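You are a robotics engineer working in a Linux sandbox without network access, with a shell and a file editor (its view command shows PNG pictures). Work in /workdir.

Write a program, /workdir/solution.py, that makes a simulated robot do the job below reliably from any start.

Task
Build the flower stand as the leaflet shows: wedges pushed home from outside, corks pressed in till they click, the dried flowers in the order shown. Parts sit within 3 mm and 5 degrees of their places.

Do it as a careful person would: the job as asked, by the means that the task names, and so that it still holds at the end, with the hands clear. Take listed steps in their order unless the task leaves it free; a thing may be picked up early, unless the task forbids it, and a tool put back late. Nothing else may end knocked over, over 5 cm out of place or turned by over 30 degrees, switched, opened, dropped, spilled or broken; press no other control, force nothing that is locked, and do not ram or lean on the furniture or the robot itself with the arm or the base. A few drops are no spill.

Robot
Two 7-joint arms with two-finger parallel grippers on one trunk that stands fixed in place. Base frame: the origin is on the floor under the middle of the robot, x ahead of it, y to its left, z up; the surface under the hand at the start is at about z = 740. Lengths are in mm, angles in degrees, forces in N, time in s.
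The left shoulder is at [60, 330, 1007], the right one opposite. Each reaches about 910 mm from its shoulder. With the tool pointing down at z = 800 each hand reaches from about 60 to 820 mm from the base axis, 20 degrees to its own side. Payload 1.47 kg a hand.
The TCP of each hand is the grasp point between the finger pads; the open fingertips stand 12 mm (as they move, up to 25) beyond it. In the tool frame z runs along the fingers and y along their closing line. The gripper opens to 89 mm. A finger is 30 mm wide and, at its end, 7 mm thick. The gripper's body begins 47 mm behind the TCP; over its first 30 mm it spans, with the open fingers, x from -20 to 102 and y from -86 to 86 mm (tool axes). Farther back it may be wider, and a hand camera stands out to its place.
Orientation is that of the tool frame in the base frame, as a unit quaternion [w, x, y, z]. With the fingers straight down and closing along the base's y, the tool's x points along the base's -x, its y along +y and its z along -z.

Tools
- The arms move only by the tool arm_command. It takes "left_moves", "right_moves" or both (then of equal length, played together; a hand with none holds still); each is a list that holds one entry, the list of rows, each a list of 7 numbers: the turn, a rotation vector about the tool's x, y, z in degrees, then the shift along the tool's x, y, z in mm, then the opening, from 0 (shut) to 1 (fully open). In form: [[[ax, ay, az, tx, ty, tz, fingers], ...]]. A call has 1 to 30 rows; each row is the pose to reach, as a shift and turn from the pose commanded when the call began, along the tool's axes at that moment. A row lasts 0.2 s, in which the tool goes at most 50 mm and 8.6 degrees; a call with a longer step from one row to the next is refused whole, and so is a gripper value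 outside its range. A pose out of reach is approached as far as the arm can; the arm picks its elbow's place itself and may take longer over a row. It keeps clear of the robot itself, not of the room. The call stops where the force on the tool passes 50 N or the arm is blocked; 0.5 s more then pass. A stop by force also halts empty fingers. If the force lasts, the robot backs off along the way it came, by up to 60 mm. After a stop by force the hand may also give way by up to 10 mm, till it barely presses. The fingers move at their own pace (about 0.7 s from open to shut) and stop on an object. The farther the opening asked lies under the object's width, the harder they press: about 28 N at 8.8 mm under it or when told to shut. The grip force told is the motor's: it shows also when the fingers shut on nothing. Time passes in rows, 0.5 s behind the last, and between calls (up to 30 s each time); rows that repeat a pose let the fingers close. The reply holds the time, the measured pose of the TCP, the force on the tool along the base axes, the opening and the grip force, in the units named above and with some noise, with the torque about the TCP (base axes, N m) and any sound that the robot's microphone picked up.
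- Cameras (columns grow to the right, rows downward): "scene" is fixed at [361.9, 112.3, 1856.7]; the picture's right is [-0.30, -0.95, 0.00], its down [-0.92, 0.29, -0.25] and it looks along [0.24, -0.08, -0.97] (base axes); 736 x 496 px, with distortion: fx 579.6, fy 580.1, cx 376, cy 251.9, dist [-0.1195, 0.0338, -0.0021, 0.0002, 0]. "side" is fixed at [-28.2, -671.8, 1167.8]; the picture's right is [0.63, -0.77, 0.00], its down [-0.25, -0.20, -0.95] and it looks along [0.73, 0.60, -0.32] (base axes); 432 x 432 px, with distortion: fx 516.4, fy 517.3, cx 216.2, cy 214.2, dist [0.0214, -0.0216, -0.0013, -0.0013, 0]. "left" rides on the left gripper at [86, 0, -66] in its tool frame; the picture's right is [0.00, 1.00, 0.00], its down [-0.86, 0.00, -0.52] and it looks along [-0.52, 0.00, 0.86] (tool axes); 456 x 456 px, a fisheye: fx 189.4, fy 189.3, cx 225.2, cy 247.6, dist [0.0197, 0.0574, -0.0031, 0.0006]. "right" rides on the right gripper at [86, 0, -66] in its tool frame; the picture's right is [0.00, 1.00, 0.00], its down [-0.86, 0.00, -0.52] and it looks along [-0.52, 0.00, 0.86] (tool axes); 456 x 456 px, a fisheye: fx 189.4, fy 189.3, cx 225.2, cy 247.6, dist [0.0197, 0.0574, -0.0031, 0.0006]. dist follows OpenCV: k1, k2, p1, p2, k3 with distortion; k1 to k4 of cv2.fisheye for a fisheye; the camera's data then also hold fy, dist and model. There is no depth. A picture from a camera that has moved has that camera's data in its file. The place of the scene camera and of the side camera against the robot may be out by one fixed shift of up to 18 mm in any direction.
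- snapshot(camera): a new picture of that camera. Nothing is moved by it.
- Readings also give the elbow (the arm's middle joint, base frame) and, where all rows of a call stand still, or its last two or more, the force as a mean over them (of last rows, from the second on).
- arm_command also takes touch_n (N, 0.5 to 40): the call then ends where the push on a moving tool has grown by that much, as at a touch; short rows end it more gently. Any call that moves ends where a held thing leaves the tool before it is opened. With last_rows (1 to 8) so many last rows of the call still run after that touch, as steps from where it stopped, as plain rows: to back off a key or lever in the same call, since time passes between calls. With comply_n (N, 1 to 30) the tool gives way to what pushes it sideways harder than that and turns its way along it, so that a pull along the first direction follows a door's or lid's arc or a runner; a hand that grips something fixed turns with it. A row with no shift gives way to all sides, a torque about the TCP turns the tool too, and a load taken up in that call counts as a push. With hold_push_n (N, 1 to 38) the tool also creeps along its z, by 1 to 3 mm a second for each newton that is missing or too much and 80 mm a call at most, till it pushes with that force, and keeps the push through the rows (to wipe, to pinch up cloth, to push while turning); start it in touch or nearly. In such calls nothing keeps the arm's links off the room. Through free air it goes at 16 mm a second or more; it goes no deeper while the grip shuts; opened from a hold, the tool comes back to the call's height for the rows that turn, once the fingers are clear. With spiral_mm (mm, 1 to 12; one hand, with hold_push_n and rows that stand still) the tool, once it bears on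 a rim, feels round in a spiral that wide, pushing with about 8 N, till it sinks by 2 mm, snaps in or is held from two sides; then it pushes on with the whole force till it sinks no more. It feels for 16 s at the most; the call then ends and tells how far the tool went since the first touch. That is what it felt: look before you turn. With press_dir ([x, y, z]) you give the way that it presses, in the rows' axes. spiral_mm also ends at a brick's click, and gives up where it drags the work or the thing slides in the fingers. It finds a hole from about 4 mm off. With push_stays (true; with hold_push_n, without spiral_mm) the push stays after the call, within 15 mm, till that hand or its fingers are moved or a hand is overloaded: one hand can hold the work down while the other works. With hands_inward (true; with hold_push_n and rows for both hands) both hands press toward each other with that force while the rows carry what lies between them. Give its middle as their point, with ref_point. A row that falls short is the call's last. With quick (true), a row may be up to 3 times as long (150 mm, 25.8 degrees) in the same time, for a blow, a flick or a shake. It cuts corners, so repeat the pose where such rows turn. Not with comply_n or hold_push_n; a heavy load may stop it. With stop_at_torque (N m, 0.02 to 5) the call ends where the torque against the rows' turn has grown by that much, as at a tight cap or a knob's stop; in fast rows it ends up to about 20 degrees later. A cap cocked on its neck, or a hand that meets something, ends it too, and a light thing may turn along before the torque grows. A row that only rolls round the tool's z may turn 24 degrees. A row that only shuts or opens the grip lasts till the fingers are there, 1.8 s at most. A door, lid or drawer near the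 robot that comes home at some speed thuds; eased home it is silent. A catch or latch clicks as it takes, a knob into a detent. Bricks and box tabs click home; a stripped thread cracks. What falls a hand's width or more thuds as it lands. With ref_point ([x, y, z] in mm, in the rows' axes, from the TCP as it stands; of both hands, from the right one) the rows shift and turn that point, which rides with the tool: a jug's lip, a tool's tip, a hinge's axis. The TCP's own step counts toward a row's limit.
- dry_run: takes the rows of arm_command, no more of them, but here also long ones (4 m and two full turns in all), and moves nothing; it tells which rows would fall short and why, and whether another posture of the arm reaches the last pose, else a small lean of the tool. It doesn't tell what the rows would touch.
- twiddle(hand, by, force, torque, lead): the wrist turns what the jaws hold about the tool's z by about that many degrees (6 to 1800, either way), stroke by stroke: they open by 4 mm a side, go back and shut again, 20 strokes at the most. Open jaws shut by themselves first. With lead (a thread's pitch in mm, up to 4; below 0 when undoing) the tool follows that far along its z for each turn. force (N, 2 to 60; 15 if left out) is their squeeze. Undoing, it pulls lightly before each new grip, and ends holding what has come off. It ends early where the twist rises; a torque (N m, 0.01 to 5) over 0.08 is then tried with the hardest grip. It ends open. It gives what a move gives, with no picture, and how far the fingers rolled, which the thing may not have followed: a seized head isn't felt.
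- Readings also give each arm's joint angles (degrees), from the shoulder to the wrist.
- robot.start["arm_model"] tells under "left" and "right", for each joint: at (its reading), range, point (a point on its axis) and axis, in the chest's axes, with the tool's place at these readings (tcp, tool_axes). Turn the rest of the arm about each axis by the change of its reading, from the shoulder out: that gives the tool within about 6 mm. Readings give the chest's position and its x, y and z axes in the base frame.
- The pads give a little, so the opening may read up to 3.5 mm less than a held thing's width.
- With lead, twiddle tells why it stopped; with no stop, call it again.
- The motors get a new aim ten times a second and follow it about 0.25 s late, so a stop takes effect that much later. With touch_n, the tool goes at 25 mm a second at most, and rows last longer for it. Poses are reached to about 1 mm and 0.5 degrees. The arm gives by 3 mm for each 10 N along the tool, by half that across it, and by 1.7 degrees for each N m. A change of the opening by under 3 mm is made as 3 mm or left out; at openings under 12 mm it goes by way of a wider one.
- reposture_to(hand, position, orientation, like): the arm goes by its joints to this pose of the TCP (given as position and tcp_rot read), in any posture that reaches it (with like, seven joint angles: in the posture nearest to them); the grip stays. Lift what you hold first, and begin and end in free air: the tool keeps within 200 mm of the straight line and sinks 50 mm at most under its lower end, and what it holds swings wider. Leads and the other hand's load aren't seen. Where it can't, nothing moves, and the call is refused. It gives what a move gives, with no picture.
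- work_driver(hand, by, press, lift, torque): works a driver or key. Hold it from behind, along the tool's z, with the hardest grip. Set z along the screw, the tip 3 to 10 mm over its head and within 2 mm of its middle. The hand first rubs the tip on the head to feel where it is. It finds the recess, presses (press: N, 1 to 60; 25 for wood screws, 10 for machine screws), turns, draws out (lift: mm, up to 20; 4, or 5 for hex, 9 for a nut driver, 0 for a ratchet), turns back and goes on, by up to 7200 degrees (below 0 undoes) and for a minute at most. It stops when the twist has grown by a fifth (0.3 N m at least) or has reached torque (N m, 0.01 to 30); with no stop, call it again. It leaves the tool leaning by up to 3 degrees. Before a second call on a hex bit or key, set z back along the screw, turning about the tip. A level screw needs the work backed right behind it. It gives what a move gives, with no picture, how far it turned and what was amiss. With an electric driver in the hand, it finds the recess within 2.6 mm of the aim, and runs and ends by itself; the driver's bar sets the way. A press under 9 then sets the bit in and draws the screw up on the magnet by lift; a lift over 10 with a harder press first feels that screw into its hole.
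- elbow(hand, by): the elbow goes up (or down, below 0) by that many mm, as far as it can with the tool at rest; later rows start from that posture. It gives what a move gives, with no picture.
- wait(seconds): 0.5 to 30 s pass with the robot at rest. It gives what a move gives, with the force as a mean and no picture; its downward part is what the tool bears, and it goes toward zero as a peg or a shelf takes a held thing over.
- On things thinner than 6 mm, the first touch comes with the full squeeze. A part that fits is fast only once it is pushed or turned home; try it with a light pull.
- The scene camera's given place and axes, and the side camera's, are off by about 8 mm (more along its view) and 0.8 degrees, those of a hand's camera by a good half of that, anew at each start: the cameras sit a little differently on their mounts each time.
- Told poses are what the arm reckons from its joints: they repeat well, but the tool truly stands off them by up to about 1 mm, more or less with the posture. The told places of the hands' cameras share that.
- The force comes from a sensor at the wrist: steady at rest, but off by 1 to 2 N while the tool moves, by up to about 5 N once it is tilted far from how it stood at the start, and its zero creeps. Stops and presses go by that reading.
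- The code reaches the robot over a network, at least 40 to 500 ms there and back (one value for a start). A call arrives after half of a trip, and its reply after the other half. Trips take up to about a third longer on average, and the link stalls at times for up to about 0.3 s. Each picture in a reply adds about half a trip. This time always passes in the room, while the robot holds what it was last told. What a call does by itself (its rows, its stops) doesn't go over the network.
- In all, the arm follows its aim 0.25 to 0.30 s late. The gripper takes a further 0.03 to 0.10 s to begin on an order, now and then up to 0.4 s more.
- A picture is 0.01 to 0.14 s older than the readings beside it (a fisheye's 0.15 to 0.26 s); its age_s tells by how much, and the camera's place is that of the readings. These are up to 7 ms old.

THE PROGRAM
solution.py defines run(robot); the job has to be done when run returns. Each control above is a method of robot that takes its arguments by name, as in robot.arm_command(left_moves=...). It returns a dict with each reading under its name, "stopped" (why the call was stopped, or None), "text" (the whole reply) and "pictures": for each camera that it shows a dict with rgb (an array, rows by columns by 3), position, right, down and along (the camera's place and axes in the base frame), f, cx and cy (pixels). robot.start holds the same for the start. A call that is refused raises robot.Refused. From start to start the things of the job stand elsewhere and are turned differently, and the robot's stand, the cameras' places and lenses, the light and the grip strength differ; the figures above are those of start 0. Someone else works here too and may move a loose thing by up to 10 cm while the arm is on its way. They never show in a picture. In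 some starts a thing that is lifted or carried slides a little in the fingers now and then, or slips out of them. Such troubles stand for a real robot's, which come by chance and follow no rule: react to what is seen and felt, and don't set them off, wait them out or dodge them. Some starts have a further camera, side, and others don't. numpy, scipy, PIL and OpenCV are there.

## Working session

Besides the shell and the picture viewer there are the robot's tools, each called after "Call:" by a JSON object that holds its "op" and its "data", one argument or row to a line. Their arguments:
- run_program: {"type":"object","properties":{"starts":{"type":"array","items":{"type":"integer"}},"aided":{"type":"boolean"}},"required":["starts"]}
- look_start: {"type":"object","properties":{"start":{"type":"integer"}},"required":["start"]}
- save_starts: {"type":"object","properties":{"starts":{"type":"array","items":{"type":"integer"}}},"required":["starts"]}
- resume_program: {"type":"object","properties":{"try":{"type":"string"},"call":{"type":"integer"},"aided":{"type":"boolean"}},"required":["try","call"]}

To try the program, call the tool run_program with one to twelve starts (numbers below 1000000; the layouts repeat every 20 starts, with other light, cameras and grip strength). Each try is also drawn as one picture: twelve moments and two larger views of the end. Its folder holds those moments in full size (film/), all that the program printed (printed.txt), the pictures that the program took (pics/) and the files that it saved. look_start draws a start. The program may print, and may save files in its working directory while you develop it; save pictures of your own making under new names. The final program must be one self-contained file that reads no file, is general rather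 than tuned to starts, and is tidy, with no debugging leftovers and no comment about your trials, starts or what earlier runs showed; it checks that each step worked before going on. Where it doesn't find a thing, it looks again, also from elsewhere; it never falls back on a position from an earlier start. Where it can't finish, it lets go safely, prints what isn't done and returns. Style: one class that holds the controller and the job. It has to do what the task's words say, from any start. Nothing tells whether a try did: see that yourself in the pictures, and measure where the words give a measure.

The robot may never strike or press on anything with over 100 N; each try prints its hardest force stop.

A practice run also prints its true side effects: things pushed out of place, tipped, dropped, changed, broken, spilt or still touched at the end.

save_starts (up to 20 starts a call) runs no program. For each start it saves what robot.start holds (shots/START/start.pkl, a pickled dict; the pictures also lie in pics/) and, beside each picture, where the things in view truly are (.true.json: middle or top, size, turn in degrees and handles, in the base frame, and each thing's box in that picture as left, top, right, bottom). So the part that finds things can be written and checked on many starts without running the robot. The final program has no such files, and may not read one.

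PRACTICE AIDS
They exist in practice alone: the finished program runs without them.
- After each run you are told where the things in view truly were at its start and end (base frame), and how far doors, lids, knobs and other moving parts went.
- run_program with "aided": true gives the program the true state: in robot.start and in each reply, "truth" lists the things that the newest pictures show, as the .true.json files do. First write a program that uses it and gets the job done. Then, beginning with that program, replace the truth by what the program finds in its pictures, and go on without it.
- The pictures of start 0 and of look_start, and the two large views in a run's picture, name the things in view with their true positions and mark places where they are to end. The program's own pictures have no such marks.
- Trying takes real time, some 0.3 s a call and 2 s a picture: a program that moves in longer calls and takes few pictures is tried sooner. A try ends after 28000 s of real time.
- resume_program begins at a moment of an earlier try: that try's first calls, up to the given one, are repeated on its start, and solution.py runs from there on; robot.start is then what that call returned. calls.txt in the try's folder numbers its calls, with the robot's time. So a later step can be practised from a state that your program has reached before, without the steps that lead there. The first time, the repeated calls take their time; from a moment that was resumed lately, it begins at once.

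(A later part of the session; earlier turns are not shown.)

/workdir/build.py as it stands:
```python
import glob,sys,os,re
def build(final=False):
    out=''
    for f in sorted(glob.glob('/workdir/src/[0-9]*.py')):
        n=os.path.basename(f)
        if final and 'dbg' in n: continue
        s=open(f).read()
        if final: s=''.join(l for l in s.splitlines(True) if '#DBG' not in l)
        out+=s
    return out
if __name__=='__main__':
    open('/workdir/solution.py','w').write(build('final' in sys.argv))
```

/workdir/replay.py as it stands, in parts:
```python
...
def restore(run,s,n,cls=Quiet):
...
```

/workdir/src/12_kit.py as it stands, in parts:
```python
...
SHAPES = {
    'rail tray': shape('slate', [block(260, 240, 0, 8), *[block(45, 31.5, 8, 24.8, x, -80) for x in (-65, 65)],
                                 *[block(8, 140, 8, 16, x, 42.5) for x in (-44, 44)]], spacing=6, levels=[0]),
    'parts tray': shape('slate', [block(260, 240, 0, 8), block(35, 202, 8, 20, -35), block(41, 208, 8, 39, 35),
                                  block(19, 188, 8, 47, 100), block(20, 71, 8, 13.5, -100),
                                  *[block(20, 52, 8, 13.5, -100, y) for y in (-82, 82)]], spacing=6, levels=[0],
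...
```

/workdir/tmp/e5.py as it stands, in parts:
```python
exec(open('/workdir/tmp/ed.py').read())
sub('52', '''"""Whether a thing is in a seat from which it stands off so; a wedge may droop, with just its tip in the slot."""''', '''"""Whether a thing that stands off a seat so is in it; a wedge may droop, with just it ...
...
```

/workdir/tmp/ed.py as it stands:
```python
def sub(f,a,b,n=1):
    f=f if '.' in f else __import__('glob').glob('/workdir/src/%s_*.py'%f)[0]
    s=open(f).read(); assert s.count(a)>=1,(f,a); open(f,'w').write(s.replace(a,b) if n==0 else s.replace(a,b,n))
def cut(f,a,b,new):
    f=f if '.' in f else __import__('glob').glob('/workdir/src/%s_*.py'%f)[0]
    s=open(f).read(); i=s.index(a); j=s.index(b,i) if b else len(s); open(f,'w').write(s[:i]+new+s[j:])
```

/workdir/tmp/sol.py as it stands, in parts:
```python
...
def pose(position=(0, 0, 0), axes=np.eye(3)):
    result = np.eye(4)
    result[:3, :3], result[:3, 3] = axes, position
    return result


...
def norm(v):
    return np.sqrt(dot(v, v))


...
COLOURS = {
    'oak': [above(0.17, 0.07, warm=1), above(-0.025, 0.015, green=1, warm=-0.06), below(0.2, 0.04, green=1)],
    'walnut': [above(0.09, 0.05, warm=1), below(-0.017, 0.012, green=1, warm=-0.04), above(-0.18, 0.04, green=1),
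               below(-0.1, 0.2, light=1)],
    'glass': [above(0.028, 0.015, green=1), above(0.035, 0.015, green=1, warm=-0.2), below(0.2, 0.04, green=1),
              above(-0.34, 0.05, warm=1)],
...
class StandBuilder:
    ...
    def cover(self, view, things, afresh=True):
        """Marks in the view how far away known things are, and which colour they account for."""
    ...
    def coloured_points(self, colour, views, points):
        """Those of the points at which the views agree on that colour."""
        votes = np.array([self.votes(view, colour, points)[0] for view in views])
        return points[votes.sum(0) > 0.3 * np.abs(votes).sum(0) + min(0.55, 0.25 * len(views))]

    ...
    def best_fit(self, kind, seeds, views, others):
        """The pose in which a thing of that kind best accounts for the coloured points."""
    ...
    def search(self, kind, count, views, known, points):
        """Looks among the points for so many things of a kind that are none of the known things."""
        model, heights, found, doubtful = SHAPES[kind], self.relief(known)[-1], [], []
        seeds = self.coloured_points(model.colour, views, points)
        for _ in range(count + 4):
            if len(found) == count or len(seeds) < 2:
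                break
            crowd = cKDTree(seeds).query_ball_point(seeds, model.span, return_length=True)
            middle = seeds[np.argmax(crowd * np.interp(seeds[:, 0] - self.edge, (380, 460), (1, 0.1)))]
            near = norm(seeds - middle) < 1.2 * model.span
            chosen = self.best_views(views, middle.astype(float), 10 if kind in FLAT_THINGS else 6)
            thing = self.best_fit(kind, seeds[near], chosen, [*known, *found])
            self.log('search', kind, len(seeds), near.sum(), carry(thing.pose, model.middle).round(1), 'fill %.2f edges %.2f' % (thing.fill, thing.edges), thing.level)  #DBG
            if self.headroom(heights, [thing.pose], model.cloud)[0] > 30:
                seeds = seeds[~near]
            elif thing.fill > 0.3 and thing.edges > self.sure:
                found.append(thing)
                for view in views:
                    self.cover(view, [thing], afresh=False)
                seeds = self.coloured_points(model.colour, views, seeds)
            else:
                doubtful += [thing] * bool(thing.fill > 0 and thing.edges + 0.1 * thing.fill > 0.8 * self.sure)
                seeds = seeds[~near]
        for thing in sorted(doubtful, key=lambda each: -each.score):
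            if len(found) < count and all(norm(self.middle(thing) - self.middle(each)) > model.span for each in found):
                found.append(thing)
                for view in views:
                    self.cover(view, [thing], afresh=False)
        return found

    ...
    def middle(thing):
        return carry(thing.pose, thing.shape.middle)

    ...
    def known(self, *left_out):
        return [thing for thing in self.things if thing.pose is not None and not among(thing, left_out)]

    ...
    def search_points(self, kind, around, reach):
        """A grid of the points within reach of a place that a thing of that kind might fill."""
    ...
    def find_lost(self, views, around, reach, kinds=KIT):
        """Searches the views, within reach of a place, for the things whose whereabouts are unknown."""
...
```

```bash
cd /workdir; cat src/60_job.py
```

```text
    # ------------------------------------------------------------ taking and putting

    def close_on(self, hand, grasp, goal, floor=0.0):
        """Goes from the stand-off to a grasp and shuts the fingers; returns whether they hold that width.

        Fingertips that would end just above the floor of a thin thing feel for it first.
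        """
        if self.feel(hand, 3, goal @ shift(z=-40), goal) < 2.5 or self.feel(hand, 4, goal) < 2.5:
            gap = carry(self.tool(hand), oblong(30, grasp.width, fingertip(grasp.width)))[:, 2].min() - floor
            if 0.5 < gap < 4:
                self.go(hand, moved(self.tool(hand), -gap * Z), pace=1, touch_n=2)
            self.grip(hand, 0)
            if grasp.least < self.width(hand) < grasp.width + 3:
                return True
        self.let_go(hand, grasp.opening)
        return False

    def let_go(self, hand, opening):
        self.load, self.openings[hand], tool = None, opening, self.tool(hand)
        self.go(hand, tool, tool, tool @ shift(z=-STAND_OFF), pace=16)

    def pick(self, move):
        thing, hand, grasp = move.thing, move.hand, move.grasp
        thing.pose, self.openings[hand] = move.pose, grasp.opening
        self.confirm(thing, self.look_from(hand, thing.pose @ grasp.pose @ shift(z=-STAND_OFF)))
        goal, floor = thing.pose @ grasp.pose, self.relief(self.known(thing))[0].ravel()[cells(self.middle(thing))]
        thin = thing.kind in ('wedge', 'sign', *FLOWERS) and abs(thing.pose[2, 2]) < 0.5
        if not self.close_on(hand, grasp, goal, floor * thin):
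            thing.misses += 1
            self.lose(thing)
            raise RuntimeError(f'the fingers missed the {thing.kind}')
        taken = grasp.pose @ pose((inverse(goal) @ self.tool(hand))[:3, 3] * (1, 0, 1))
        self.load = Record(thing=thing, hand=hand, grasp=Record(**{**vars(grasp), 'pose': taken}), taken=taken,
                           handicap=0, missed=False)
        thing.home, thing.misses = False, 0
        self.go(hand, moved(self.tool(hand), 45 * Z), pace=12)

    def park(self, move):
        """Puts the load down on the table, to be taken in another way."""
        thing, hand, grasp = self.load.thing, self.load.hand, self.load.grasp
        goal = move.place @ grasp.pose
        self.travel(hand, moved(goal, 25 * Z))
        self.feel(hand, 3, moved(goal, -5 * Z))
        self.let_go(hand, grasp.opening)
        self.lose(thing)

    def aim(self, move, short, aside=0.0):
        """The tool's pose with the load so far short of its seat."""
        return self.seat_pose(move.thing.kind, move.seat, short) @ shift(y=aside) @ move.symmetry @ self.load.grasp.pose

    def stand_in_view(self, hand, tool):
        """How many of the stand's edge samples the camera would see with the loaded tool at this pose."""
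        lens = self.robot.start['pictures'][hand]
        view = Record(pose=tool @ self.mounts[hand], lens=lens, rgb=lens['rgb'],
                      gripper=Record(pose=tool, shape=gripper_shape(round(self.width(hand)))))
        return sum(self.visible_edges(view, thing, self.known(thing, self.load.thing)).trust.sum()
                   for thing in self.stand())

    def sight_from_beside(self, hand):
        """Holds the load to one side, and if need be higher or farther back, for the camera to see the stand."""
        tool, heights = self.tool(hand), self.relief(self.obstacles())[-1]
        shifts = np.array([side * tool[:3, 1] + away for away in (0, 90 * Z, -90 * tool[:3, 2]) for side in (-60, 60)])
        ways = np.array([[moved(tool, share * by) for share in (0.3, 0.5, 0.75, 1)] for by in shifts])
        costs = self.reach_costs(hand, ways[:, -1], heights) + norm(shifts) / 8
        costs += [max(0, 130 - self.stand_in_view(hand, way[-1])) / 6 for way in ways]
        costs[[self.headroom(heights, way, self.bulk(hand)).min() < 3 for way in ways]] = np.inf
        self.log('beside', costs.round(1), [round(self.stand_in_view(hand, way[-1])) for way in ways])  #DBG
        if costs.min() < np.inf:
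            self.follow(hand, ways[costs.argmin(), -1])
        self.sight([self.look(hand)])
        self.follow(hand, tool)

    def line_up(self, move):
        """Looks and corrects till the load hangs before its seat."""
        hand, start = move.hand, norm(STEPS[move.thing.kind].entry)
        for _ in range(4):
            if 'rail' in move.thing.kind or not self.sight([self.look(hand)]):
                self.sight_from_beside(hand)
            if apart(self.tool(hand), self.aim(move, start)) < 2.5:
                return
            if apart(self.tool(hand), self.aim(move, start)) > 12:
                raise RuntimeError('the stand or the load has moved')
            self.go(hand, self.aim(move, start))

    def lower_in(self, move, attempt, aside):
        """Lowers the load into its seat; returns whether it went in, or else lifts it off the rim.

        A rail that lands on one post swings in the fingers under a light push, so it is first dipped a little only.
        """
        hand, kind, short = move.hand, move.thing.kind, move.grasp.short
        start, across = norm(STEPS[kind].entry), unit(np.cross(self.tool(hand)[:3, 1], Z))
        aside = aside @ (across, np.cross(Z, across))
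        over, dipped, goal = (moved(self.aim(move, height), aside) for height in (start - 7, start - 16, short or -3))
        self.go(hand, over, pace=5)
        unloaded, left, enough = self.force(hand)[2], np.inf, {'tube': 15, 'sign': 7.5 - short}.get(kind, 7.5)
        if 'rail' not in kind or self.feel(hand, 4, dipped) < 2.5 and self.force(hand)[2] < unloaded + 1.3:
            left = self.feel(hand, 3 if kind in FLOWERS else 5, goal)
            if left > 6 and kind not in FLOWERS:
                left = self.feel(hand, 7, goal)
            if left > enough and attempt % 2 and kind in ('post', 'sign'):
                self.push_down(hand, 7, spiral_mm=3)
                self.go(hand, moved(self.tool(hand), 3.5 * Z))
                left = self.tool(hand)[2, 3] - goal[2, 3]
        self.log('lowered', move.thing.kind, 'left %.1f' % left, aside.round(1))  #DBG
        no_tube = kind == 'cork' and left < 1.2
        if left < enough and not no_tube:
            return True
        self.go(hand, moved(self.tool(hand), (over[2, 3] + 7 - self.tool(hand)[2, 3]) * Z), pace=15)
        if no_tube:
            self.lose(self.holder(kind, move.seat))
            raise RuntimeError('there is no tube under the cork')
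        return False

    def stands_out(self, wedge, seat):
        """How far a wedge is from being home."""
        return (inverse(self.seat_pose('wedge', seat)) @ wedge.pose)[0, 3]

    def slide_in(self, move, aside):
        """Slides a wedge into its post; returns whether it went in, or else draws it back.

        Its tip first feels for the top of the rail. The stand yields before a wedge that misses, so it is the camera
        that tells.
        """
        hand, load, way = move.hand, self.load, self.seat_pose('wedge', move.seat)[:3, 0]
        over = self.aim(move, 28, aside[0])
        self.go(hand, moved(self.tool(hand), 5 * Z), moved(over, 5 * Z), pace=5)
        if self.go(hand, moved(over, -8 * Z), pace=1.5, touch_n=2.5) > 1.5:
            load.taken = load.grasp.pose = shift(z=(self.tool(hand) - over)[2, 3] + 2) @ load.grasp.pose
        rise = (self.aim(move, 28, aside[0]) - over)[2, 3]  #DBG
        before, goal = (moved(self.aim(move, short, aside[0]), aside[1] * Z) for short in (28, move.grasp.short))
        self.go(hand, before, pace=5)
        self.feel(hand, 5, moved(before, -way), goal)
        self.sight([self.look(hand)], *[moved(self.plinth.pose, -pushed * way) for pushed in range(4, 30, 4)])
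        out = self.stands_out(move.thing, move.seat)
        self.log('wedge out %.1f rise %.1f' % (out, rise), aside)  #DBG
        if out > 9.5:
            self.go(hand, moved(self.tool(hand), (38 - out) * (way + Z / 16)), pace=10)
        return out <= 9.5

    def seat(self, move):
        """Puts the load in its seat, lets go of it and makes sure that it stays there."""
        thing, hand = move.thing, move.hand
        self.travel(hand, self.aim(move, norm(STEPS[thing.kind].entry)))
        for attempt, aside in enumerate(STEPS[thing.kind].asides):
            self.line_up(move)
            if self.slide_in(move, aside) if thing.kind == 'wedge' else self.lower_in(move, attempt, aside):
                break
            self.load.missed = True
        else:
            self.load.handicap += 30
            raise RuntimeError(f'the {thing.kind} does not go in')
        self.load, thing.seat, thing.clear = None, move.seat, False
        thing.short = self.stands_out(thing, move.seat) if thing.kind == 'wedge' else 0
        self.let_go(hand, 2 * thing.shape.corners[:, 0].max() + 5 if thing.kind in FLOWERS else move.grasp.opening)
        self.check_seated([thing], [self.look(hand)])

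    # ------------------------------------------------------------ the steps

    def drag(self, posts, *shunned):
        """Slides the plinth, by one of the posts in it, to where both hands can work on it, if there is a way."""
        plan = self.plan_drag(posts, shunned)
        if not plan:
            return
        hand, post, grasp, grip, way = plan.hand, plan.post, plan.grasp, plan.grip, plan.way
        self.log('drag', hand, way[0][:2, 3].round(), round(heading(way[0][:, 0])), way[-1][:2, 3].round(), round(heading(way[-1][:, 0])), 'cost %.1f %.1f' % (plan.cost, grasp.cost))  #DBG
        self.openings[hand] = grasp.opening
        self.rest(other_hand(hand))
        self.sight([self.look_from(hand, self.plinth.pose @ grip @ shift(z=-STAND_OFF))])
        if apart(self.plinth.pose, way[0]) > 5:
            raise RuntimeError('the stand has moved')
        if not self.close_on(hand, grasp, self.plinth.pose @ grip):
            self.lose(post)
            raise RuntimeError('the fingers missed the post')
        start = self.tool(hand)
        self.go(hand, *[moved(place @ grip, (start - place @ grip)[2, 3] * Z) for place in way[1:]], pace=25)
        for thing in self.stand():
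            thing.pose = self.tool(hand) @ inverse(start) @ thing.pose
        self.let_go(hand, grasp.opening)
        self.check_seated([post], [self.look(hand)])

    def choose_site(self, post):
        self.drag([post])
        post.home = True

    def work_on(self, thing, options, *left_out):
        """Brings a hand over a seated part; returns it with its grasp and the pose at which it does its work."""
        symmetries = thing.shape.symmetries
        hand, grasp, k = self.best_hold(self.seat_pose(thing.kind, thing.seat) @ symmetries, options,
                                        self.relief(self.known(thing, *left_out)))
        self.openings[hand], grip = grasp.opening, symmetries[k] @ grasp.pose
        goal = self.seat_pose(thing.kind, thing.seat) @ grip
        self.check_seated([thing], [self.look_from(hand, goal @ shift(z=-40))])
        if apart(goal, self.seat_pose(thing.kind, thing.seat) @ grip) > 12:
            raise RuntimeError('the stand has moved')
        return hand, grasp, self.seat_pose(thing.kind, thing.seat) @ grip

    def pinch(self, wedge):
        """Pushes a wedge home, with one finger on its head and the other behind the post.

        That may jolt the other wedge loose, which therefore gets a second push.
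        """
        hand, grasp, goal = self.work_on(wedge, PINCHES, self.holder('wedge', wedge.seat))
        if wedge.short > 3 or self.stands_out(wedge, wedge.seat) > 3:
            for other in self.of_kind('wedge'):
                if other.home:
                    other.short, other.home = 2.5, False
        self.log('pinch out %.1f' % self.stands_out(wedge, wedge.seat))  #DBG
        if self.feel(hand, 4, goal @ shift(z=-25), goal) < 2.5:
            self.grip(hand, 0)
            for _ in range(3):
                if self.width(hand) > 31.5:
                    self.grip(hand, self.width(hand) + 6)
                    self.grip(hand, 0)
        width = self.width(hand)
        self.let_go(hand, grasp.opening)
        self.log('pinched', width)  #DBG
        if width < 27:
            self.lose(wedge)
        if not 27 <= width < 31.5:
            raise RuntimeError('the wedge is not home')
        wedge.short, wedge.home = 0, True
        self.check_seated([wedge], [self.look(hand)])

    def behind_posts_taken(self):
        return any(tube.seat is not None for tube in self.of_kind('tube'))

    def nudge(self, wedge):
        """Pushes a wedge in with the edge of one finger, where it stands too far out to pinch or tubes are in the way.

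        The push goes so far that the stand yields; the last look at the stand tells whether it has worked.
        """
        hand, grasp, beside = self.work_on(wedge, NUDGES)
        down = self.feel(hand, 4, beside) < 2.5
        if down:
            self.feel(hand, 5, moved(beside, -(NUDGE + 2.5) * self.seat_pose('wedge', wedge.seat)[:3, 0]))
            self.go(hand, blend(self.tool(hand), beside, 0.4), pace=8)
        self.let_go(hand, grasp.opening)
        if not down:
            raise RuntimeError('the finger did not get beside the wedge')
        wedge.short, wedge.home = (0, True) if self.behind_posts_taken() else (3, False)
        self.jolted = [other for other in self.jolted if other is not wedge]

    def press(self, cork):
        """Presses a cork in, ever harder, till it clicks, and aims against the way in which the push bends the arm.

        The snap jolts the wedges, so each is down for up to two nudges at the end.
        """
        hand, _, goal = self.work_on(cork, PRESSES)
        self.clicked, self.jolted, last = False, 2 * self.of_kind('wedge'), 0
        if self.feel(hand, 3, moved(goal, 15 * Z), moved(goal, -4 * Z)) < 8:
            inward = unit((self.shoulder(hand) - goal[:3, 3]) * (1, 1, 0))
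            for force in (16, 27, 38):
                if not self.clicked:
                    self.push_down(hand, force, 0.15 * (force - last) * inward)
                    last = force
            if not self.clicked:
                self.go(hand, moved(self.tool(hand), -4 * Z), moved(self.tool(hand), -4 * Z), pace=1)
        self.go(hand, moved(self.tool(hand), 0.5 * last * Z), moved(self.tool(hand), (30 + 0.5 * last) * Z), pace=10)
        self.log('pressed', last, self.clicked)  #DBG
        if not self.clicked:
            raise RuntimeError('the cork did not click')
        cork.home = True

    def fetch(self, things):
        """Brings one of these parts to a seat, or a stage nearer to it, or out of the way."""
        if any(map(self.doubt, things)):
            return
        for parks in (0, 250):
            move = min((self.plan(thing, parks) for thing in things), key=lambda move: move.cost + 8 * move.pose[2, 2])
            if move.cost < DETOUR + 4:
                break
        if not self.load and (move.cost > 3 * DETOUR or move.thing.misses > 1):
            other = min(map(self.way_out, things), key=lambda move: move.cost)
            move = other if other.cost < np.inf else move
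            if self.doubt(move.thing):
                return
        self.log('PLAN', move.thing.kind, move.hand, 'seat', move.seat, 'cost %.1f' % move.cost, 'grasp', [g is move.grasp for g in GRASPS[move.thing.kind] + [move.grasp]].index(True), 'loose' * (move.grasp.least == 2), self.middle(move.thing).round(), 'park %s' % move.place[:3, 3].round() if move.seat is None else '')  #DBG
        if move.cost == np.inf:
            for thing in things:
                thing.clear = False
            if not self.load:
                self.drag([post for post in self.of_kind('post') if post.seat is not None], move.thing)
            raise RuntimeError(f'no way was found to move the {move.thing.kind}')
        if not self.load:
            self.pick(move)
        (self.park if move.seat is None else self.seat)(move)

    def doubt(self, thing):
        """Has a thing looked at closely, with its like beside it, unless it is upright and not tiny; tells if so."""
        plain = thing.kind != 'wedge' and thing.pose[2, 2] > 0.99 and (thing.level or thing.kind in FLOWERS)
        if self.load or thing.clear or plain:
            return False
        place = self.middle(thing)
        for other in self.known(*self.stand()):
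            if other.kind == thing.kind and norm(self.middle(other) - place) < 40:
                self.lose(other)
        return True

    def sight_wedge(self, wedge, views):
        """Finds how far a seated wedge stands out, by fitting it to the views from several depths."""
        fits = []
        for short in (0, 5, 10, 15):
            wedge.pose = self.seat_pose('wedge', wedge.seat, short)
            free = freedom([wedge], wedge.pose, *STEPS['wedge'].slack)
            edges = self.agreement(self.fit([wedge], views, [free], FINE_STAGES, self.known(wedge)), [wedge])
            fits.append((edges + 0.3 * self.fill(wedge, views) - 0.1 * (short > 0), self.stands_out(wedge, wedge.seat)))
        wedge.short = max(0, max(fits)[1])

    def check_stand(self):
        """Looks at the whole stand from two sides, and makes sure that every part is in its place."""
        hand, tools = self.vantages(HANDS, carry(self.plinth.pose, (0, -15, 90)), 2, (25, 45), (115, 160, 210))
        views, wedges = [self.look_from(hand, tool) for tool in tools], self.of_kind('wedge')
        self.sight(views)
        for wedge in wedges:
            self.sight_wedge(wedge, views)
        self.check_seated(self.stand()[1:], views)
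        self.log('wedges', np.round([(wedge.short, self.stands_out(wedge, wedge.seat), getattr(wedge, 'seen', 0)) for wedge in wedges], 1).tolist())  #DBG
        self.jolted = [wedge for wedge in wedges if wedge.short > 2]
        if self.jolted:
            raise RuntimeError('a wedge is not home')

    def clutter(self):
        """The loose parts that lie on the plinth or lean on it."""
        to_plinth = inverse(self.plinth.pose)
        return [thing for thing in self.known(*self.stand()) if thing.kind in STEPS
                and (np.abs(carry(to_plinth @ thing.pose, thing.shape.cloud)[:, :2]) < (120, 48)).all(1).any()]

    def open_step(self):
        """The kind of part that the leaflet asks for next, and the seated part of it that isn't yet home."""
        for kind in STEPS:
            loose = [thing for thing in self.of_kind(kind) if thing.seat is not None and not thing.home
                     and kind in ('post', 'wedge', 'cork')]
            if loose or self.free_seats(kind):
                return kind, (loose or [None])[0]
        return None, None

    def next_step(self):
        """Does what is next to do; returns whether the stand is done."""
        lost = [thing for thing in self.things if thing.pose is None and thing.last is not None]
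        kind, loose = self.open_step()
        due = [thing for thing in self.known(*self.stand()) if thing.kind == kind]
        if self.load:
            self.fetch([self.load.thing])
        elif self.plinth.pose is None or any(thing.kind in FLAT_THINGS for thing in lost):
            self.survey()
        elif lost:
            self.inspect(lost[0])
        elif kind and not (loose or due):
            self.survey()
        elif self.clutter():
            self.fetch(self.clutter())
        elif loose:
            push = self.nudge if self.behind_posts_taken() or loose.short > 10.5 else self.pinch
            {'post': self.choose_site, 'wedge': push, 'cork': self.press}[kind](loose)
        elif kind:
            self.fetch(due)
        elif self.jolted:
            self.nudge(self.jolted.pop())
        else:
            self.check_stand()
            return True
        return False

    def withdraw(self):
        """Puts down what a hand still holds, and takes both hands clear."""
        for hand in HANDS * 2:
            try:
                if self.load:
                    move = self.plan(self.load.thing, 250)
                    self.park(move) if move.cost < np.inf else self.set_down()
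                self.rest(hand)
            except Exception as trouble:
                print('While withdrawing:', trouble)

    def set_down(self):
        hand = self.load.hand
        self.feel(hand, 3, moved(self.tool(hand), (TABLE - self.tool(hand)[2, 3]) * Z))
        self.let_go(hand, self.load.grasp.opening)

    def build(self):
        done, trouble = False, 'too many steps'
        for _ in range(200):
            try:
                done = self.next_step()
            except Exception as setback:
                self.setbacks, trouble = self.setbacks + 1, setback
                self.log('SETBACK', setback, *[] if type(setback) is RuntimeError else ['CRASH', __import__('traceback').format_exc()])  #DBG
                if self.load:
                    self.load.handicap += 6
            if done or self.setbacks > 25:
                break
        self.setbacks, self.giving_up = 0, True
        self.withdraw()
        if done:
            print('The flower stand is built.')
        else:
            left = [kind for kind in STEPS if self.free_seats(kind) or kind == self.open_step()[0]]
            print(f'Not done: {", ".join(left) or "the last check"} ({trouble}).')
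```

```bash
cd /workdir; grep -h " search " runs/014_start*/log.txt | awk '{for(i=1;i<=NF;i++){if($i=="fill")f=$(i+1); if($i=="edges")e=$(i+1)}; n++; if(f>0.3&&e<0.30){m++; print}} END{print n,m}' | cut -c1-150 | tail -40; grep -n "sure" src/*.py | head -20; cat src/50_world.py
```

```text
  33.3 search cork 2967 337 [790.7 118.1 769.9] fill 0.93 edges 0.17 False
  33.3 search cork 2383 365 [804.   63.5 752.6] fill 0.88 edges 0.15 True
  39.6 search cork 1582 331 [843.8 190.4 754. ] fill 0.79 edges 0.17 True
  43.8 search cork 419 255 [879.5  76.1 752.6] fill 0.89 edges 0.13 True
  43.8 search cork 164 160 [863.7 113.4 779.8] fill 0.97 edges 0.12 False
  43.8 search cork 4 3 [867.3 112.8 770.9] fill 0.95 edges 0.15 False
  33.9 search cork 1203 312 [858.1 221.2 767.8] fill 0.94 edges 0.19 False
  33.9 search cork 891 258 [857.6 104.3 769.5] fill 0.78 edges 0.28 False
  33.9 search cork 633 155 [853.3 229.5 775.8] fill 0.93 edges 0.16 False
  33.9 search cork 478 209 [867.1 153.4 772.6] fill 0.82 edges 0.26 False
 635.4 search cork 481 250 [454.7 -70.  754. ] fill 0.78 edges 0.24 True
 635.4 search cork 231 57 [603.6 -32.5 815.4] fill 0.78 edges 0.21 False
 635.4 search cork 127 23 [577.1 -69.5 812.7] fill 0.42 edges 0.19 False
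 635.4 search cork 104 13 [ 445.1 -208.   832. ] fill 0.86 edges 0.17 False
326 14
src/14_tint.py:10:    """A soft bound on a pixel's tints, which are logarithms measured against the table's colour."""
src/25_init.py:14:        self.sure, self.surveys, self.setbacks, self.giving_up = 0.4, 0, 0, False
src/40_see.py:58:        """Measures how far ahead the table begins: there the views show a step in shade all along."""
src/40_see.py:121:    def measure_edges(self, edges, reach, by_colour):
src/40_see.py:153:        Returns the edge samples as last measured.
src/40_see.py:165:                self.measure_edges(edges, reach, by_colour)
src/45_find.py:200:            if flat or max(thing.edges for thing in fits) > self.sure:
src/45_find.py:233:            elif thing.fill > 0.3 and thing.edges > self.sure:
src/45_find.py:239:                doubtful += [thing] * bool(thing.fill > 0 and thing.edges + 0.1 * thing.fill > 0.8 * self.sure)
src/50_world.py:82:        for self.sure, kinds, stages in ((0.0, LARGE_THINGS[:2], [(reach, True) for reach in (12, 10, 8, 6, 4, 3)]),
src/52_track.py:85:        """Fits a thing anew just before it is taken, and makes sure that it still is where it was."""
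src/52_track.py:234:        """Makes sure that these parts are to be seen in their seats, unless a closer look has just shown that."""
src/60_job.py:142:        """Puts the load in its seat, lets go of it and makes sure that it stays there."""
src/60_job.py:311:        """Looks at the whole stand from two sides, and makes sure that every part is in its place."""

    # ------------------------------------------------------------ keeping track of where things are

    def known(self, *left_out):
        return [thing for thing in self.things if thing.pose is not None and not among(thing, left_out)]

    def of_kind(self, kind):
        return [thing for thing in self.things if thing.kind == kind]

    def stand(self):
        """The plinth and all that has been put on it."""
        return [self.plinth, *[thing for thing in self.things if thing.seat is not None]]

    def search_points(self, kind, around, reach):
        """A grid of the points within reach of a place that a thing of that kind might fill."""
        model = SHAPES[kind]
        heights = {round(level + z - carry(rest, model.corners)[:, 2].min()) for rest in model.rests
                   for level in model.levels[:2] for z in [carry(rest, model.middle)[2]]}
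        if kind in ('post', 'tube'):
            heights |= {25, 80}
        if reach < 400 and kind not in FLAT_THINGS:
            heights |= {30, 45, 60, 80, 100, 120, 135}
        step = np.clip(model.span / 6, 4, 12)
        points = np.stack(np.meshgrid(self.edge + np.arange(10, 480, step), np.arange(-700, 600, step),
                                      TABLE + np.array(sorted(heights))), -1).reshape(-1, 3)
        return points[norm(points[:, :2] - around[:2]) < reach].astype(np.float32)

    def find_lost(self, views, around, reach, kinds=KIT):
        """Searches the views, within reach of a place, for the things whose whereabouts are unknown."""
        for view in views:
            self.cover(view, self.known())
        for kind in dict.fromkeys(kinds):
            lost = [thing for thing in self.of_kind(kind) if thing.pose is None]
            found = self.as_laid_out(kind, views) if lost and kind in LAID_OUT else []
            if lost and not found:
                found = self.search(kind, len(lost), views, self.known(), self.search_points(kind, around, reach))
            for thing, match in zip(lost, found):
                thing.pose, thing.level = match.pose, match.level

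    def as_laid_out(self, kind, views):
        """The thing in its place on the tray, if the views show it there."""
        holder, places = LAID_OUT[kind]
        holder, fits = self.of_kind(holder)[0], []
        for place in places * (holder.pose is not None):
            thing = Record(kind=kind, shape=SHAPES[kind], pose=holder.pose @ place, level=kind not in FLOWERS)
            if thing.level:
                free, stages = freedom([thing], thing.pose, (1, 0.6, 0.1), (0.1, 0.05, 0.5)), STAGES[2:]
            else:
                free, stages = freedom([thing], thing.pose @ shift(z=25), 0.3, (2, 2, 0.1)), STAGES
            fits.append(self.rate(thing, self.best_views(views, self.middle(thing), 5), free, stages, self.known()))
            self.log('laid out', kind, 'fill %.2f edges %.2f' % (thing.fill, thing.edges))  #DBG
        found = [thing for thing in sorted(fits, key=lambda thing: -thing.score) if thing.edges > 0.22
                 and (thing.fill > 0.2 or kind == 'sign' or thing.level and thing.edges > 0.38)][:1]
        for view in views:
            self.cover(view, found, afresh=False)
        return found

    def sight_fingers(self, hand, views):
        """Shifts a camera on its mount till the open fingers lie where its pictures show them."""
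        black = 1 - 2 * np.minimum(np.max([view.shades[..., 0] for view in views], 0), 1)
        fingers, nothing = Record(pose=pose(), shape=OPEN_FINGERS), Record(pose=shift(z=-1000), shape=OPEN_FINGERS)
        fits = [(0.3, self.mounts[hand])]
        for aside in (0, -10, 10):
            view = Record(pose=moved(self.mounts[hand], aside * Y), lens=views[0].lens, rgb=views[0].rgb,
                          colours={'black': black}, gripper=nothing)
            samples = self.fit([fingers], [view], [freedom([view], None, 6, 0.01)], OUTLINE_STAGES)
            fits.append((self.agreement(samples, [fingers]), view.pose))
        mount = max(fits, key=lambda fit: fit[0])[1]
        self.log('fingers', hand, np.round([fit[0] for fit in fits], 2), (inverse(self.mounts[hand]) @ mount)[:3, 3].round(1))  #DBG
        for view in views:
            view.pose = view.pose @ inverse(self.mounts[hand]) @ mount
        self.mounts[hand] = mount

    def calibrate(self, views):
        """Finds the large things and, by them and the fingers, how the cameras truly sit on the hands."""
        own = {hand: [view for view in views if view.hand == hand] for hand in HANDS}
        for hand in HANDS:
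            self.sight_fingers(hand, own[hand])
        self.find_edge(views)
        for hand in HANDS:
            self.balance_white(hand, own[hand])
        for self.sure, kinds, stages in ((0.0, LARGE_THINGS[:2], [(reach, True) for reach in (12, 10, 8, 6, 4, 3)]),
                                         (0.4, LARGE_THINGS, [(reach, False) for reach in (5, 4, 3, 2, 2, 1.5)])):
            for thing in self.things:
                thing.pose = None
            self.find_lost(views, np.zeros(3), np.inf, kinds)
            mounts = [freedom(own[hand], None, 0.5, 0.7) for hand in HANDS]
            shakes = [freedom([view], None, 0.3, 0.08) for view in views]
            places = [freedom([thing], thing.pose, (8, 8, 0.05), (0.02, 0.02, 3)) for thing in self.known()]
            self.fit(self.known(), views, mounts + shakes + places, stages)
            for hand, mount in zip(HANDS, mounts):
                self.mounts[hand] = self.mounts[hand] @ mount.motion
                self.sight_fingers(hand, own[hand])
            self.find_edge(views)
```

```bash
cd /workdir; cat src/52_track.py
```

```text
    def lose(self, thing):
        thing.last, thing.was = self.middle(thing), thing.pose
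        thing.pose, thing.seat, thing.clear = None, None, False

    def look(self, hand):
        picture = self.robot.snapshot(camera=hand)['pictures'][hand]
        return self.take_view(hand, picture)

    def look_from(self, hand, tool):
        self.travel(hand, tool)
        return self.look(hand)

    def survey(self):
        """Looks over the whole table with both hands for all that is lost, each time from other places."""
        if self.surveys == 6:
            self.setbacks = np.inf
            raise RuntimeError(', '.join(thing.kind for thing in self.things if thing.pose is None) + ' not found')
        self.surveys += 1
        views = [self.take_view(hand, picture) for hand, picture in self.state.get('pictures', {}).items()
                 if hand in HANDS]
        for hand, side in zip(HANDS, (1, -1)):
            self.openings[hand] = WIDEST
            scatter = (self.surveys > 1) * self.random.uniform(-50, 50, SURVEY_ROUND.shape) * (1, 1, 0)
            for offset in SURVEY_ROUND * (1, side, 1) + scatter:
                tool = tool_pose(SURVEYED[hand] + offset, heading(-offset), 6) @ shift(-86, 0, 66)
                if self.postures(hand, [tool])[1][0] < np.inf:
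                    views.append(self.look_from(hand, tool))
        self.keep('survey', views)  #DBG
        if self.plinth.pose is None and not self.stand()[1:]:
            self.calibrate(views)
        self.recheck(views)
        self.find_lost(views, np.zeros(3), np.inf)
        for thing in self.things:
            if thing.pose is None and 'tray' in thing.kind:
                thing.pose = thing.was
        self.breadth += [y for thing in self.known() for y in carry(thing.pose, thing.shape.corners)[:, 1]]
        self.note_seats()
        self.report('survey', self.things)  #DBG

    def follow_tray(self, tray, views):
        """Fits a tray anew, for it may have been pushed, and with it what lies on it; one pushed far is lost."""
        found, corners = Record(**vars(tray)), tray.shape.corners
        free = freedom([found], tray.pose, (6, 6, 0.05), (0.02, 0.02, 2))
        borne = self.agreement(self.fit([found], views, [free], SHADE_STAGES, self.known(tray)), [found])
        self.log('tray', tray.kind, np.round([borne], 2), (found.pose - tray.pose)[:3, 3].round(1))  #DBG
        if borne < 0.2 and self.surveys < 3:
            self.lose(tray)
        elif borne > 0.35 and norm(carry(found.pose, corners) - carry(tray.pose, corners)).max() > 3.5:
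            to_tray = inverse(tray.pose)
            for thing in self.known(*self.stand()):
                if np.abs(carry(to_tray, self.middle(thing))[:2]).max() < 120:
                    thing.pose = found.pose @ to_tray @ thing.pose

    def recheck(self, views):
        """Loses those things that the views show not to be where they were."""
        for thing in self.obstacles():
            if not among(thing, self.stand()) and self.fill(thing, views) < -0.2:
                self.log('gone', thing.kind, self.fill(thing, views))  #DBG
                self.lose(thing)

    def inspect(self, sought):
        """Looks closely, from three sides, at the place where a thing was lost, for it and for others lost near by."""
        place, sought.last = sought.last, None
        place[2] = min(place[2], max(TABLE, self.relief(self.obstacles())[-1].ravel()[cells(place)]) + 30)
        hand, tools = self.vantages(HANDS, place, 3)
        views = [self.look_from(hand, tool) for tool in tools]
        self.keep('inspect', views, place=place)  #DBG
        for tray in self.known():
            if 'tray' in tray.kind and norm(self.middle(tray) - place) < 200:
                self.follow_tray(tray, views)
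        self.recheck(views)
        lost = [thing for thing in self.things if thing.pose is None and thing.kind not in FLAT_THINGS]
        near = [thing for thing in lost
                if thing is sought or thing.last is not None and norm((thing.last - place)[:2]) < 140]
        self.find_lost(views, place, 140, [thing.kind for thing in near])
        for thing in lost:
            thing.clear = thing.pose is not None and norm(self.middle(thing) - place) < 60
            if thing.pose is not None or thing.last is not None and norm((thing.last - place)[:2]) < 60:
                thing.last = None
        self.note_seats()
        self.report('inspect', lost)  #DBG

    def confirm(self, thing, view):
        """Fits a thing anew just before it is taken, and makes sure that it still is where it was."""
        before, others = thing.pose, self.known(thing)
        if thing.level:
            free = freedom([thing], pose(self.middle(thing)), (2.5, 2.5, 0.3), (0.03, 0.03, 3))
        elif thing.kind in FLOWERS:
            free = freedom([thing], thing.pose @ shift(z=25), 0.7, (1, 1, 0.1))
        else:
            free = freedom([thing], pose(self.middle(thing)), 1, 1)
        self.keep('confirm', [view], thing=thing)  #DBG
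        samples = self.fit([thing], [view], [free], STAGES if thing.shape.colour != 'slate' else FINE_STAGES, others)
        thing.edges, thing.fill = self.agreement(samples, [thing]), self.fill(thing, [view])
        self.log('confirm', thing.kind, 'edges %.2f fill %.2f moved %.1f' % (thing.edges, thing.fill, apart(before, thing.pose)))  #DBG
        self.report('confirm', [thing])  #DBG
        faint = thing.clear or thing.kind == 'tube'
        doubtful = thing.edges < (0.35 if not faint else 0.3 if thing.fill < -0.1 else 0.18)
        if doubtful or norm(carry(before, thing.shape.middle) - self.middle(thing)) > 4:
            self.lose(thing)
            self.recheck([view])
            raise RuntimeError(f'the {thing.kind} is not where it was')

    # ------------------------------------------------------------ keeping track of the stand

    def nominal(self, kind, seat, short=0.0):
        """The pose of a part in its seat, or so far short of it, by the plinth alone."""
        return self.plinth.pose @ STEPS[kind].seats[seat] @ pose(short * unit(STEPS[kind].entry))

    def holder(self, kind, seat):
        """The part of the stand that takes a part in this seat."""
        return min([thing for thing in self.stand() if thing.kind == STEPS[kind].into] or [self.plinth],
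                   key=lambda thing: apart(thing.pose, self.nominal(kind, seat)))

    def seat_pose(self, kind, seat, short=0.0):
        """The pose of a part in its seat, or so far short of it, by the part that takes it."""
        holder = self.holder(kind, seat)
        off = pose() if holder is self.plinth else holder.pose @ inverse(self.nominal(holder.kind, holder.seat))
        return off @ self.nominal(kind, seat, short)

    def free_seats(self, kind):
        taken = [thing.seat for thing in self.of_kind(kind)]
        return [seat for seat in range(len(STEPS[kind].seats)) if seat not in taken]

    @staticmethod
    def sits(thing, off):
        """Whether a thing that stands off a seat so is in it; a wedge may droop, with just its tip in the slot."""
        if thing.kind == 'wedge':
            return (np.abs(carry(off, (-24, 0, 3.5)) - (-17, 0, 5)) < (13, 5, 8)).all() and off.diagonal().min() > 0.9
        slack = 9 if thing.kind in ('tube', *FLOWERS) else 4.5
        return norm(carry(off, thing.shape.middle) - thing.shape.middle) < slack and off[2, 2] > 0.99

    def note_seats(self):
        """Counts those things to the stand that were found in a seat."""
        for thing in self.obstacles():
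            if thing.kind in STEPS and thing.seat is None and self.plinth.pose is not None:
                for seat in self.free_seats(thing.kind):
                    off = inverse(self.nominal(thing.kind, seat)) @ thing.pose
                    if self.sits(thing, off):
                        thing.seat, thing.pose = seat, self.nominal(thing.kind, seat)
                        if thing.kind == 'wedge':
                            thing.short, thing.home = max(0, off[0, 3]), thing.home and off[0, 3] < 2

    def fit_stand(self, place, views, stages, taken=None):
        """Fits the stand to the views from this pose of the plinth, and with it the load if it is taken so."""
        parts, before = self.stand(), [thing.pose for thing in self.things]
        self.plinth.pose = pose((*place[:2, 3], TABLE)) @ turn(Z, heading(place[:, 0]))
        for thing in parts[1:]:
            thing.pose = self.nominal(thing.kind, thing.seat, thing.short)
        freedoms = [freedom(parts, self.plinth.pose, (4, 4, 0.5), (0.15, 0.15, 3))]
        freedoms += [freedom([thing], thing.pose, *STEPS[thing.kind].slack) for thing in parts[1:]]
        freedoms += [freedom([view], None, 0.7, 0.15) for view in views[1:]]
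        if taken is not None:
            thing, tool = self.load.thing, self.tool(self.load.hand)
            thing.pose, parts = tool @ inverse(taken), parts + [thing]
            freedoms.append(freedom([thing], tool @ shift(z=15), (0.6, 0.4, 0.6), (0.3, 0.5, 0.3)))
        samples = self.fit(parts, views, freedoms, stages, self.known(*parts))
        result = Record(score=self.agreement(samples, parts), parts=parts, poses=[thing.pose for thing in parts],
                        edges=[self.agreement(samples, [thing]) for thing in parts], taken=taken,
                        seen=[sum(edges.trust.sum() for edges in samples if edges.thing is thing) for thing in parts])
        for thing, old in zip(self.things, before):
            thing.pose = old
        return result

    def search_stand(self, views):
        """The pose of the plinth, some way from where it was, in which the whole stand best matches the views."""
        parts, poses = self.stand()[:7], self.plinth.pose[None]
        for view in views:
            self.cover(view, [])
        for size, count in ((70, 1500), (25, 100), (10, 50), (4, 50)):
            steps = size * self.random.normal(size=(count * len(poses), 3))
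            poses = np.repeat(poses, count, 0) @ motions(steps * (1, 1, 0), steps * (0, 0, 0.4))
            gains = sum(self.silhouette(thing.shape, poses @ inverse(self.plinth.pose) @ thing.pose, views, 2)[0]
                        for thing in parts)
            poses = poses[np.argsort(-gains)[:6]]
        return poses[0]

    def slid_grasp(self, views, stages):
        """How the load sits in the hand if it is free to have slid and swung between the fingers."""
        thing, tool = Record(**vars(self.load.thing)), self.tool(self.load.hand)
        free = freedom([thing], tool @ shift(z=15), (4, 0.4, 4), (0.4, 8, 0.4))
        self.fit([thing], views, [free], stages, self.obstacles())
        return inverse(thing.pose) @ tool

    def sight(self, views, *guesses):
        """Finds the stand, and what a hand holds, precisely; returns whether enough of the stand was in view."""
        self.keep('sight', views, guesses=guesses)  #DBG
        start, taken = self.plinth.pose, self.load.taken if self.load else None
        fits = [self.fit_stand(place, views, FINE_STAGES, taken) for place in (start, *guesses)]
        if self.load and sum(fits[0].seen[:-1]) < 60:
            self.log('sight skipped', round(sum(fits[0].seen[:-1])))  #DBG
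            return False
        for searching in (False, True):
            best = max(fits, key=lambda fit: fit.score)
            if not searching or best.score < 0.4:
                place = self.fit_stand(self.search_stand(views) if searching else start, views, WIDE_STAGES).poses[0]
                fits.append(self.fit_stand(place, views, FINE_STAGES, taken))
                fits[-1].score -= 0.01 + 5 / (sum(fits[-1].seen) + 5)
        best = max(fits, key=lambda fit: fit.score)
        for by_one_hole in LOOK_ALIKES['rail'] * (not self.free_seats('dark rail')):
            fits.append(self.fit_stand(best.poses[0] @ by_one_hole, views, FINE_STAGES, taken))
            fits[-1].score -= 0.02 + 5 / (sum(fits[-1].seen) + 5)
        best = max(fits, key=lambda fit: fit.score)
        if self.load and self.load.thing.kind not in FLOWERS:
            slid = max((self.fit_stand(best.poses[0], views, FINE_STAGES, self.slid_grasp(views, stages))
                        for stages in (WIDE_STAGES, SHADE_STAGES)), key=lambda fit: fit.edges[-1])
            self.log('slid', '%.2f %.2f' % (best.edges[-1], slid.edges[-1]), (slid.poses[-1] - best.poses[-1])[:3, 3].round(1), turn_between(best.poses[-1], slid.poses[-1]).round(1))  #DBG
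            plain = slid.seen[-1] > (50 if self.load.thing.kind == 'post' else 15)
            if plain and slid.edges[-1] > best.edges[-1] + (0.1 if self.load.missed else 0.2):
                best = slid
        self.log('sight', ' '.join('%.2f' % fit.score for fit in fits), 'SLID' * (best.taken is not taken), 'moved %.1f' % apart(start, best.poses[0]), ' '.join('%s %.2f/%d' % (thing.kind[:4], e, n) for thing, e, n in zip(best.parts, best.edges, best.seen)))  #DBG
        if best.score < 0.25:
            raise RuntimeError('the stand is not to be made out')
        for thing, place, edges, seen in zip(best.parts, best.poses, best.edges, best.seen):
            thing.pose, thing.edges, thing.seen = place, edges, seen
        if self.load:
            self.load.grasp.pose, self.load.taken = inverse(best.poses[-1]) @ self.tool(self.load.hand), best.taken
        self.report('sight', [best.parts[0], best.parts[-1]])  #DBG
        return True

    def is_missing(self, thing, views, closely):
        """Whether the views speak against a part being in its seat; glass is too faint there to tell."""
        if thing.kind in FLOWERS:
            free = freedom([thing], thing.pose, *STEPS[thing.kind].slack)
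            thing.edges = self.agreement(self.fit([thing], views, [free], STAGES, self.known(thing)), [thing])
        fill = self.fill(thing, views)
        if thing.kind == 'tube' or not closely:
            return thing.kind != 'tube' and fill < -0.45 and thing.edges < 0.2
        return (thing.edges < 0.3 and fill < -0.1 or thing.edges < 0.47 and fill < -0.45
                or thing.kind == 'post' and thing.edges < 0.18 and thing.seen > 25)

    def check_seated(self, things, views):
        """Makes sure that these parts are to be seen in their seats, unless a closer look has just shown that."""
        self.sight(views)
        missing = [thing for thing in things if self.is_missing(thing, views, len(things) == 1) and not thing.clear]
        self.log('check', ' '.join('%s %.2f/%.2f' % (thing.kind[:4], thing.edges, self.fill(thing, views)) for thing in things))  #DBG
        for thing in things:
            thing.clear = False
        for thing in missing:
            self.lose(thing)
        if missing:
            raise RuntimeError(f'the {missing[0].kind} is not in its seat')
```

```bash
cd /workdir; cat > tmp/e1.py <<'EOF'
exec(open('/workdir/tmp/ed.py').read())
sub('45',"""            thing = self.best_fit(kind, seeds[near], chosen, [*known, *found])
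""","""            thing = self.best_fit(kind, seeds[near], chosen, [*known, *found])
            for _ in range(3):
                if thing.fill > 0.3 and thing.edges <= self.sure and middle[0] < self.edge + 360:
                    again = self.best_fit(kind, seeds[near], chosen, [*known, *found])
                    thing = max(thing, again, key=lambda each: each.score)
""")
EOF
python3 tmp/e1.py; python3 build.py; cat > tmp/t31.py <<'EOF'
from replay import *
import time
for seed in range(8):
    b,views,k=restore(14,139,58); b.random=np.random.default_rng(seed)
    t=[t for t in b.things if t.pose is None][0]; t0=time.time()
    b.find_lost(views,k['more']['place'],140,['cork']); print(seed,'%.1f'%(time.time()-t0),b.lines[0], None if t.pose is None else t.pose[:3,2].round(2))
print(b.edge)
EOF
./py tmp/t31.py; grep -n "EDGE_TO_LEAFLET" src/*.py | head -3
```

```text
0 1.2 search cork 481 250 [454.9 -69.6 752.6] fill 0.96 edges 0.49 True [-0.88  0.07  0.47]
1 1.8 search cork 481 250 [454.9 -69.6 752.6] fill 0.96 edges 0.47 True [-0.88  0.06  0.47]
2 1.1 search cork 481 250 [455.  -69.6 752.6] fill 0.96 edges 0.48 True [-0.88  0.06  0.47]
3 1.1 search cork 481 250 [455.  -69.5 752.6] fill 0.96 edges 0.48 True [-0.88  0.06  0.47]
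4 1.7 search cork 481 250 [455.  -69.4 752.6] fill 0.96 edges 0.49 True [-0.88  0.06  0.47]
5 2.4 search cork 481 250 [455.  -69.5 752.6] fill 0.96 edges 0.49 True [-0.88  0.06  0.47]
6 1.2 search cork 481 250 [455.  -69.6 752.6] fill 0.96 edges 0.48 True [-0.88  0.06  0.47]
7 7.1 search cork 481 250 [454.7 -69.8 754. ] fill 0.78 edges 0.24 True None
401.0
src/12_kit.py:5:TABLE, EDGE_TO_LEAFLET = 740.0, 450.0
src/32_move.py:67:        leaflet = max(self.edge, 400) + EDGE_TO_LEAFLET
```

```bash
cd /workdir; cat > tmp/t32.py <<'EOF'
from replay import *
import time
b,views,k=restore(14,139,58)
for v in views: b.cover(v,b.known())
pts=b.search_points('cork',k['more']['place'],140); seeds=b.coloured_points('cork' if 'cork' in COLOURS else SHAPES['cork'].colour,views,pts)
seeds=seeds[norm(seeds-(455,-70,753))<1.2*SHAPES['cork'].span]
for seed in range(12):
    b.random=np.random.default_rng(seed)
    t=b.best_fit('cork',seeds,views,b.known()); print(seed,'%.2f %.2f'%(t.fill,t.edges),t.level,t.pose[:3,2].round(2),b.middle(t).round(1))
print(SHAPES['cork'].rests.round(2), SHAPES['cork'].span)
EOF
./py tmp/t32.py; grep -n "cork" src/12_kit.py
```

```text
0 0.96 0.49 True [-0.88  0.07  0.47] [454.9 -69.6 752.6]
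1 0.77 0.25 True [-0.99  0.15  0.  ] [454.7 -70.  754. ]
2 0.96 0.48 True [-0.88  0.06  0.47] [455.  -69.6 752.6]
3 0.96 0.48 True [-0.88  0.06  0.47] [455.  -69.5 752.6]
4 0.77 0.24 True [-0.98  0.22  0.  ] [454.6 -70.4 754. ]
5 0.79 0.23 True [ 0.09 -0.88  0.47] [452.6 -66.3 752.6]
6 0.96 0.48 True [-0.88  0.06  0.47] [455.  -69.6 752.6]
7 0.79 0.23 True [ 0.09 -0.88  0.47] [452.6 -66.3 752.6]
8 0.96 0.54 False [-0.87  0.06  0.5 ] [455.1 -69.9 753.4]
9 0.96 0.55 False [-0.87  0.07  0.5 ] [455.1 -70.  753.4]
10 0.96 0.54 False [-0.87  0.06  0.5 ] [455.1 -69.9 753.4]
11 0.96 0.48 True [-0.88  0.06  0.47] [455.  -69.5 752.6]
[[[ 1.    0.    0.    0.  ]
  [ 0.    1.    0.    0.  ]
  [ 0.    0.    1.    0.  ]
  [ 0.    0.    0.    1.  ]]

 [[ 0.47  0.    0.88  0.  ]
  [ 0.    1.    0.    0.  ]
  [-0.88  0.    0.47  0.  ]
  [ 0.    0.    0.    1.  ]]

 [[ 0.    0.    1.    0.  ]
  [ 0.    1.    0.    0.  ]
  [-1.    0.    0.    0.  ]
  [ 0.    0.    0.    1.  ]]

 [[-1.    0.    0.    0.  ]
  [ 0.    1.    0.    0.  ]
  [-0.    0.   -1.    0.  ]
  [ 0.    0.    0.    1.  ]]] 17.500571419242288
66:    'cork': shape('oak', [rod(28, 0, 11), rod(19, -10, 0)], [turned((17, -10), (21, -6), (21, 0), (28, 0), (28, 11))],
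77:KIT = (*LARGE_THINGS, 'post', 'post', *FLOWERS, *['tube'] * 4, *['cork'] * 4, 'wedge', 'wedge', 'sign')
```

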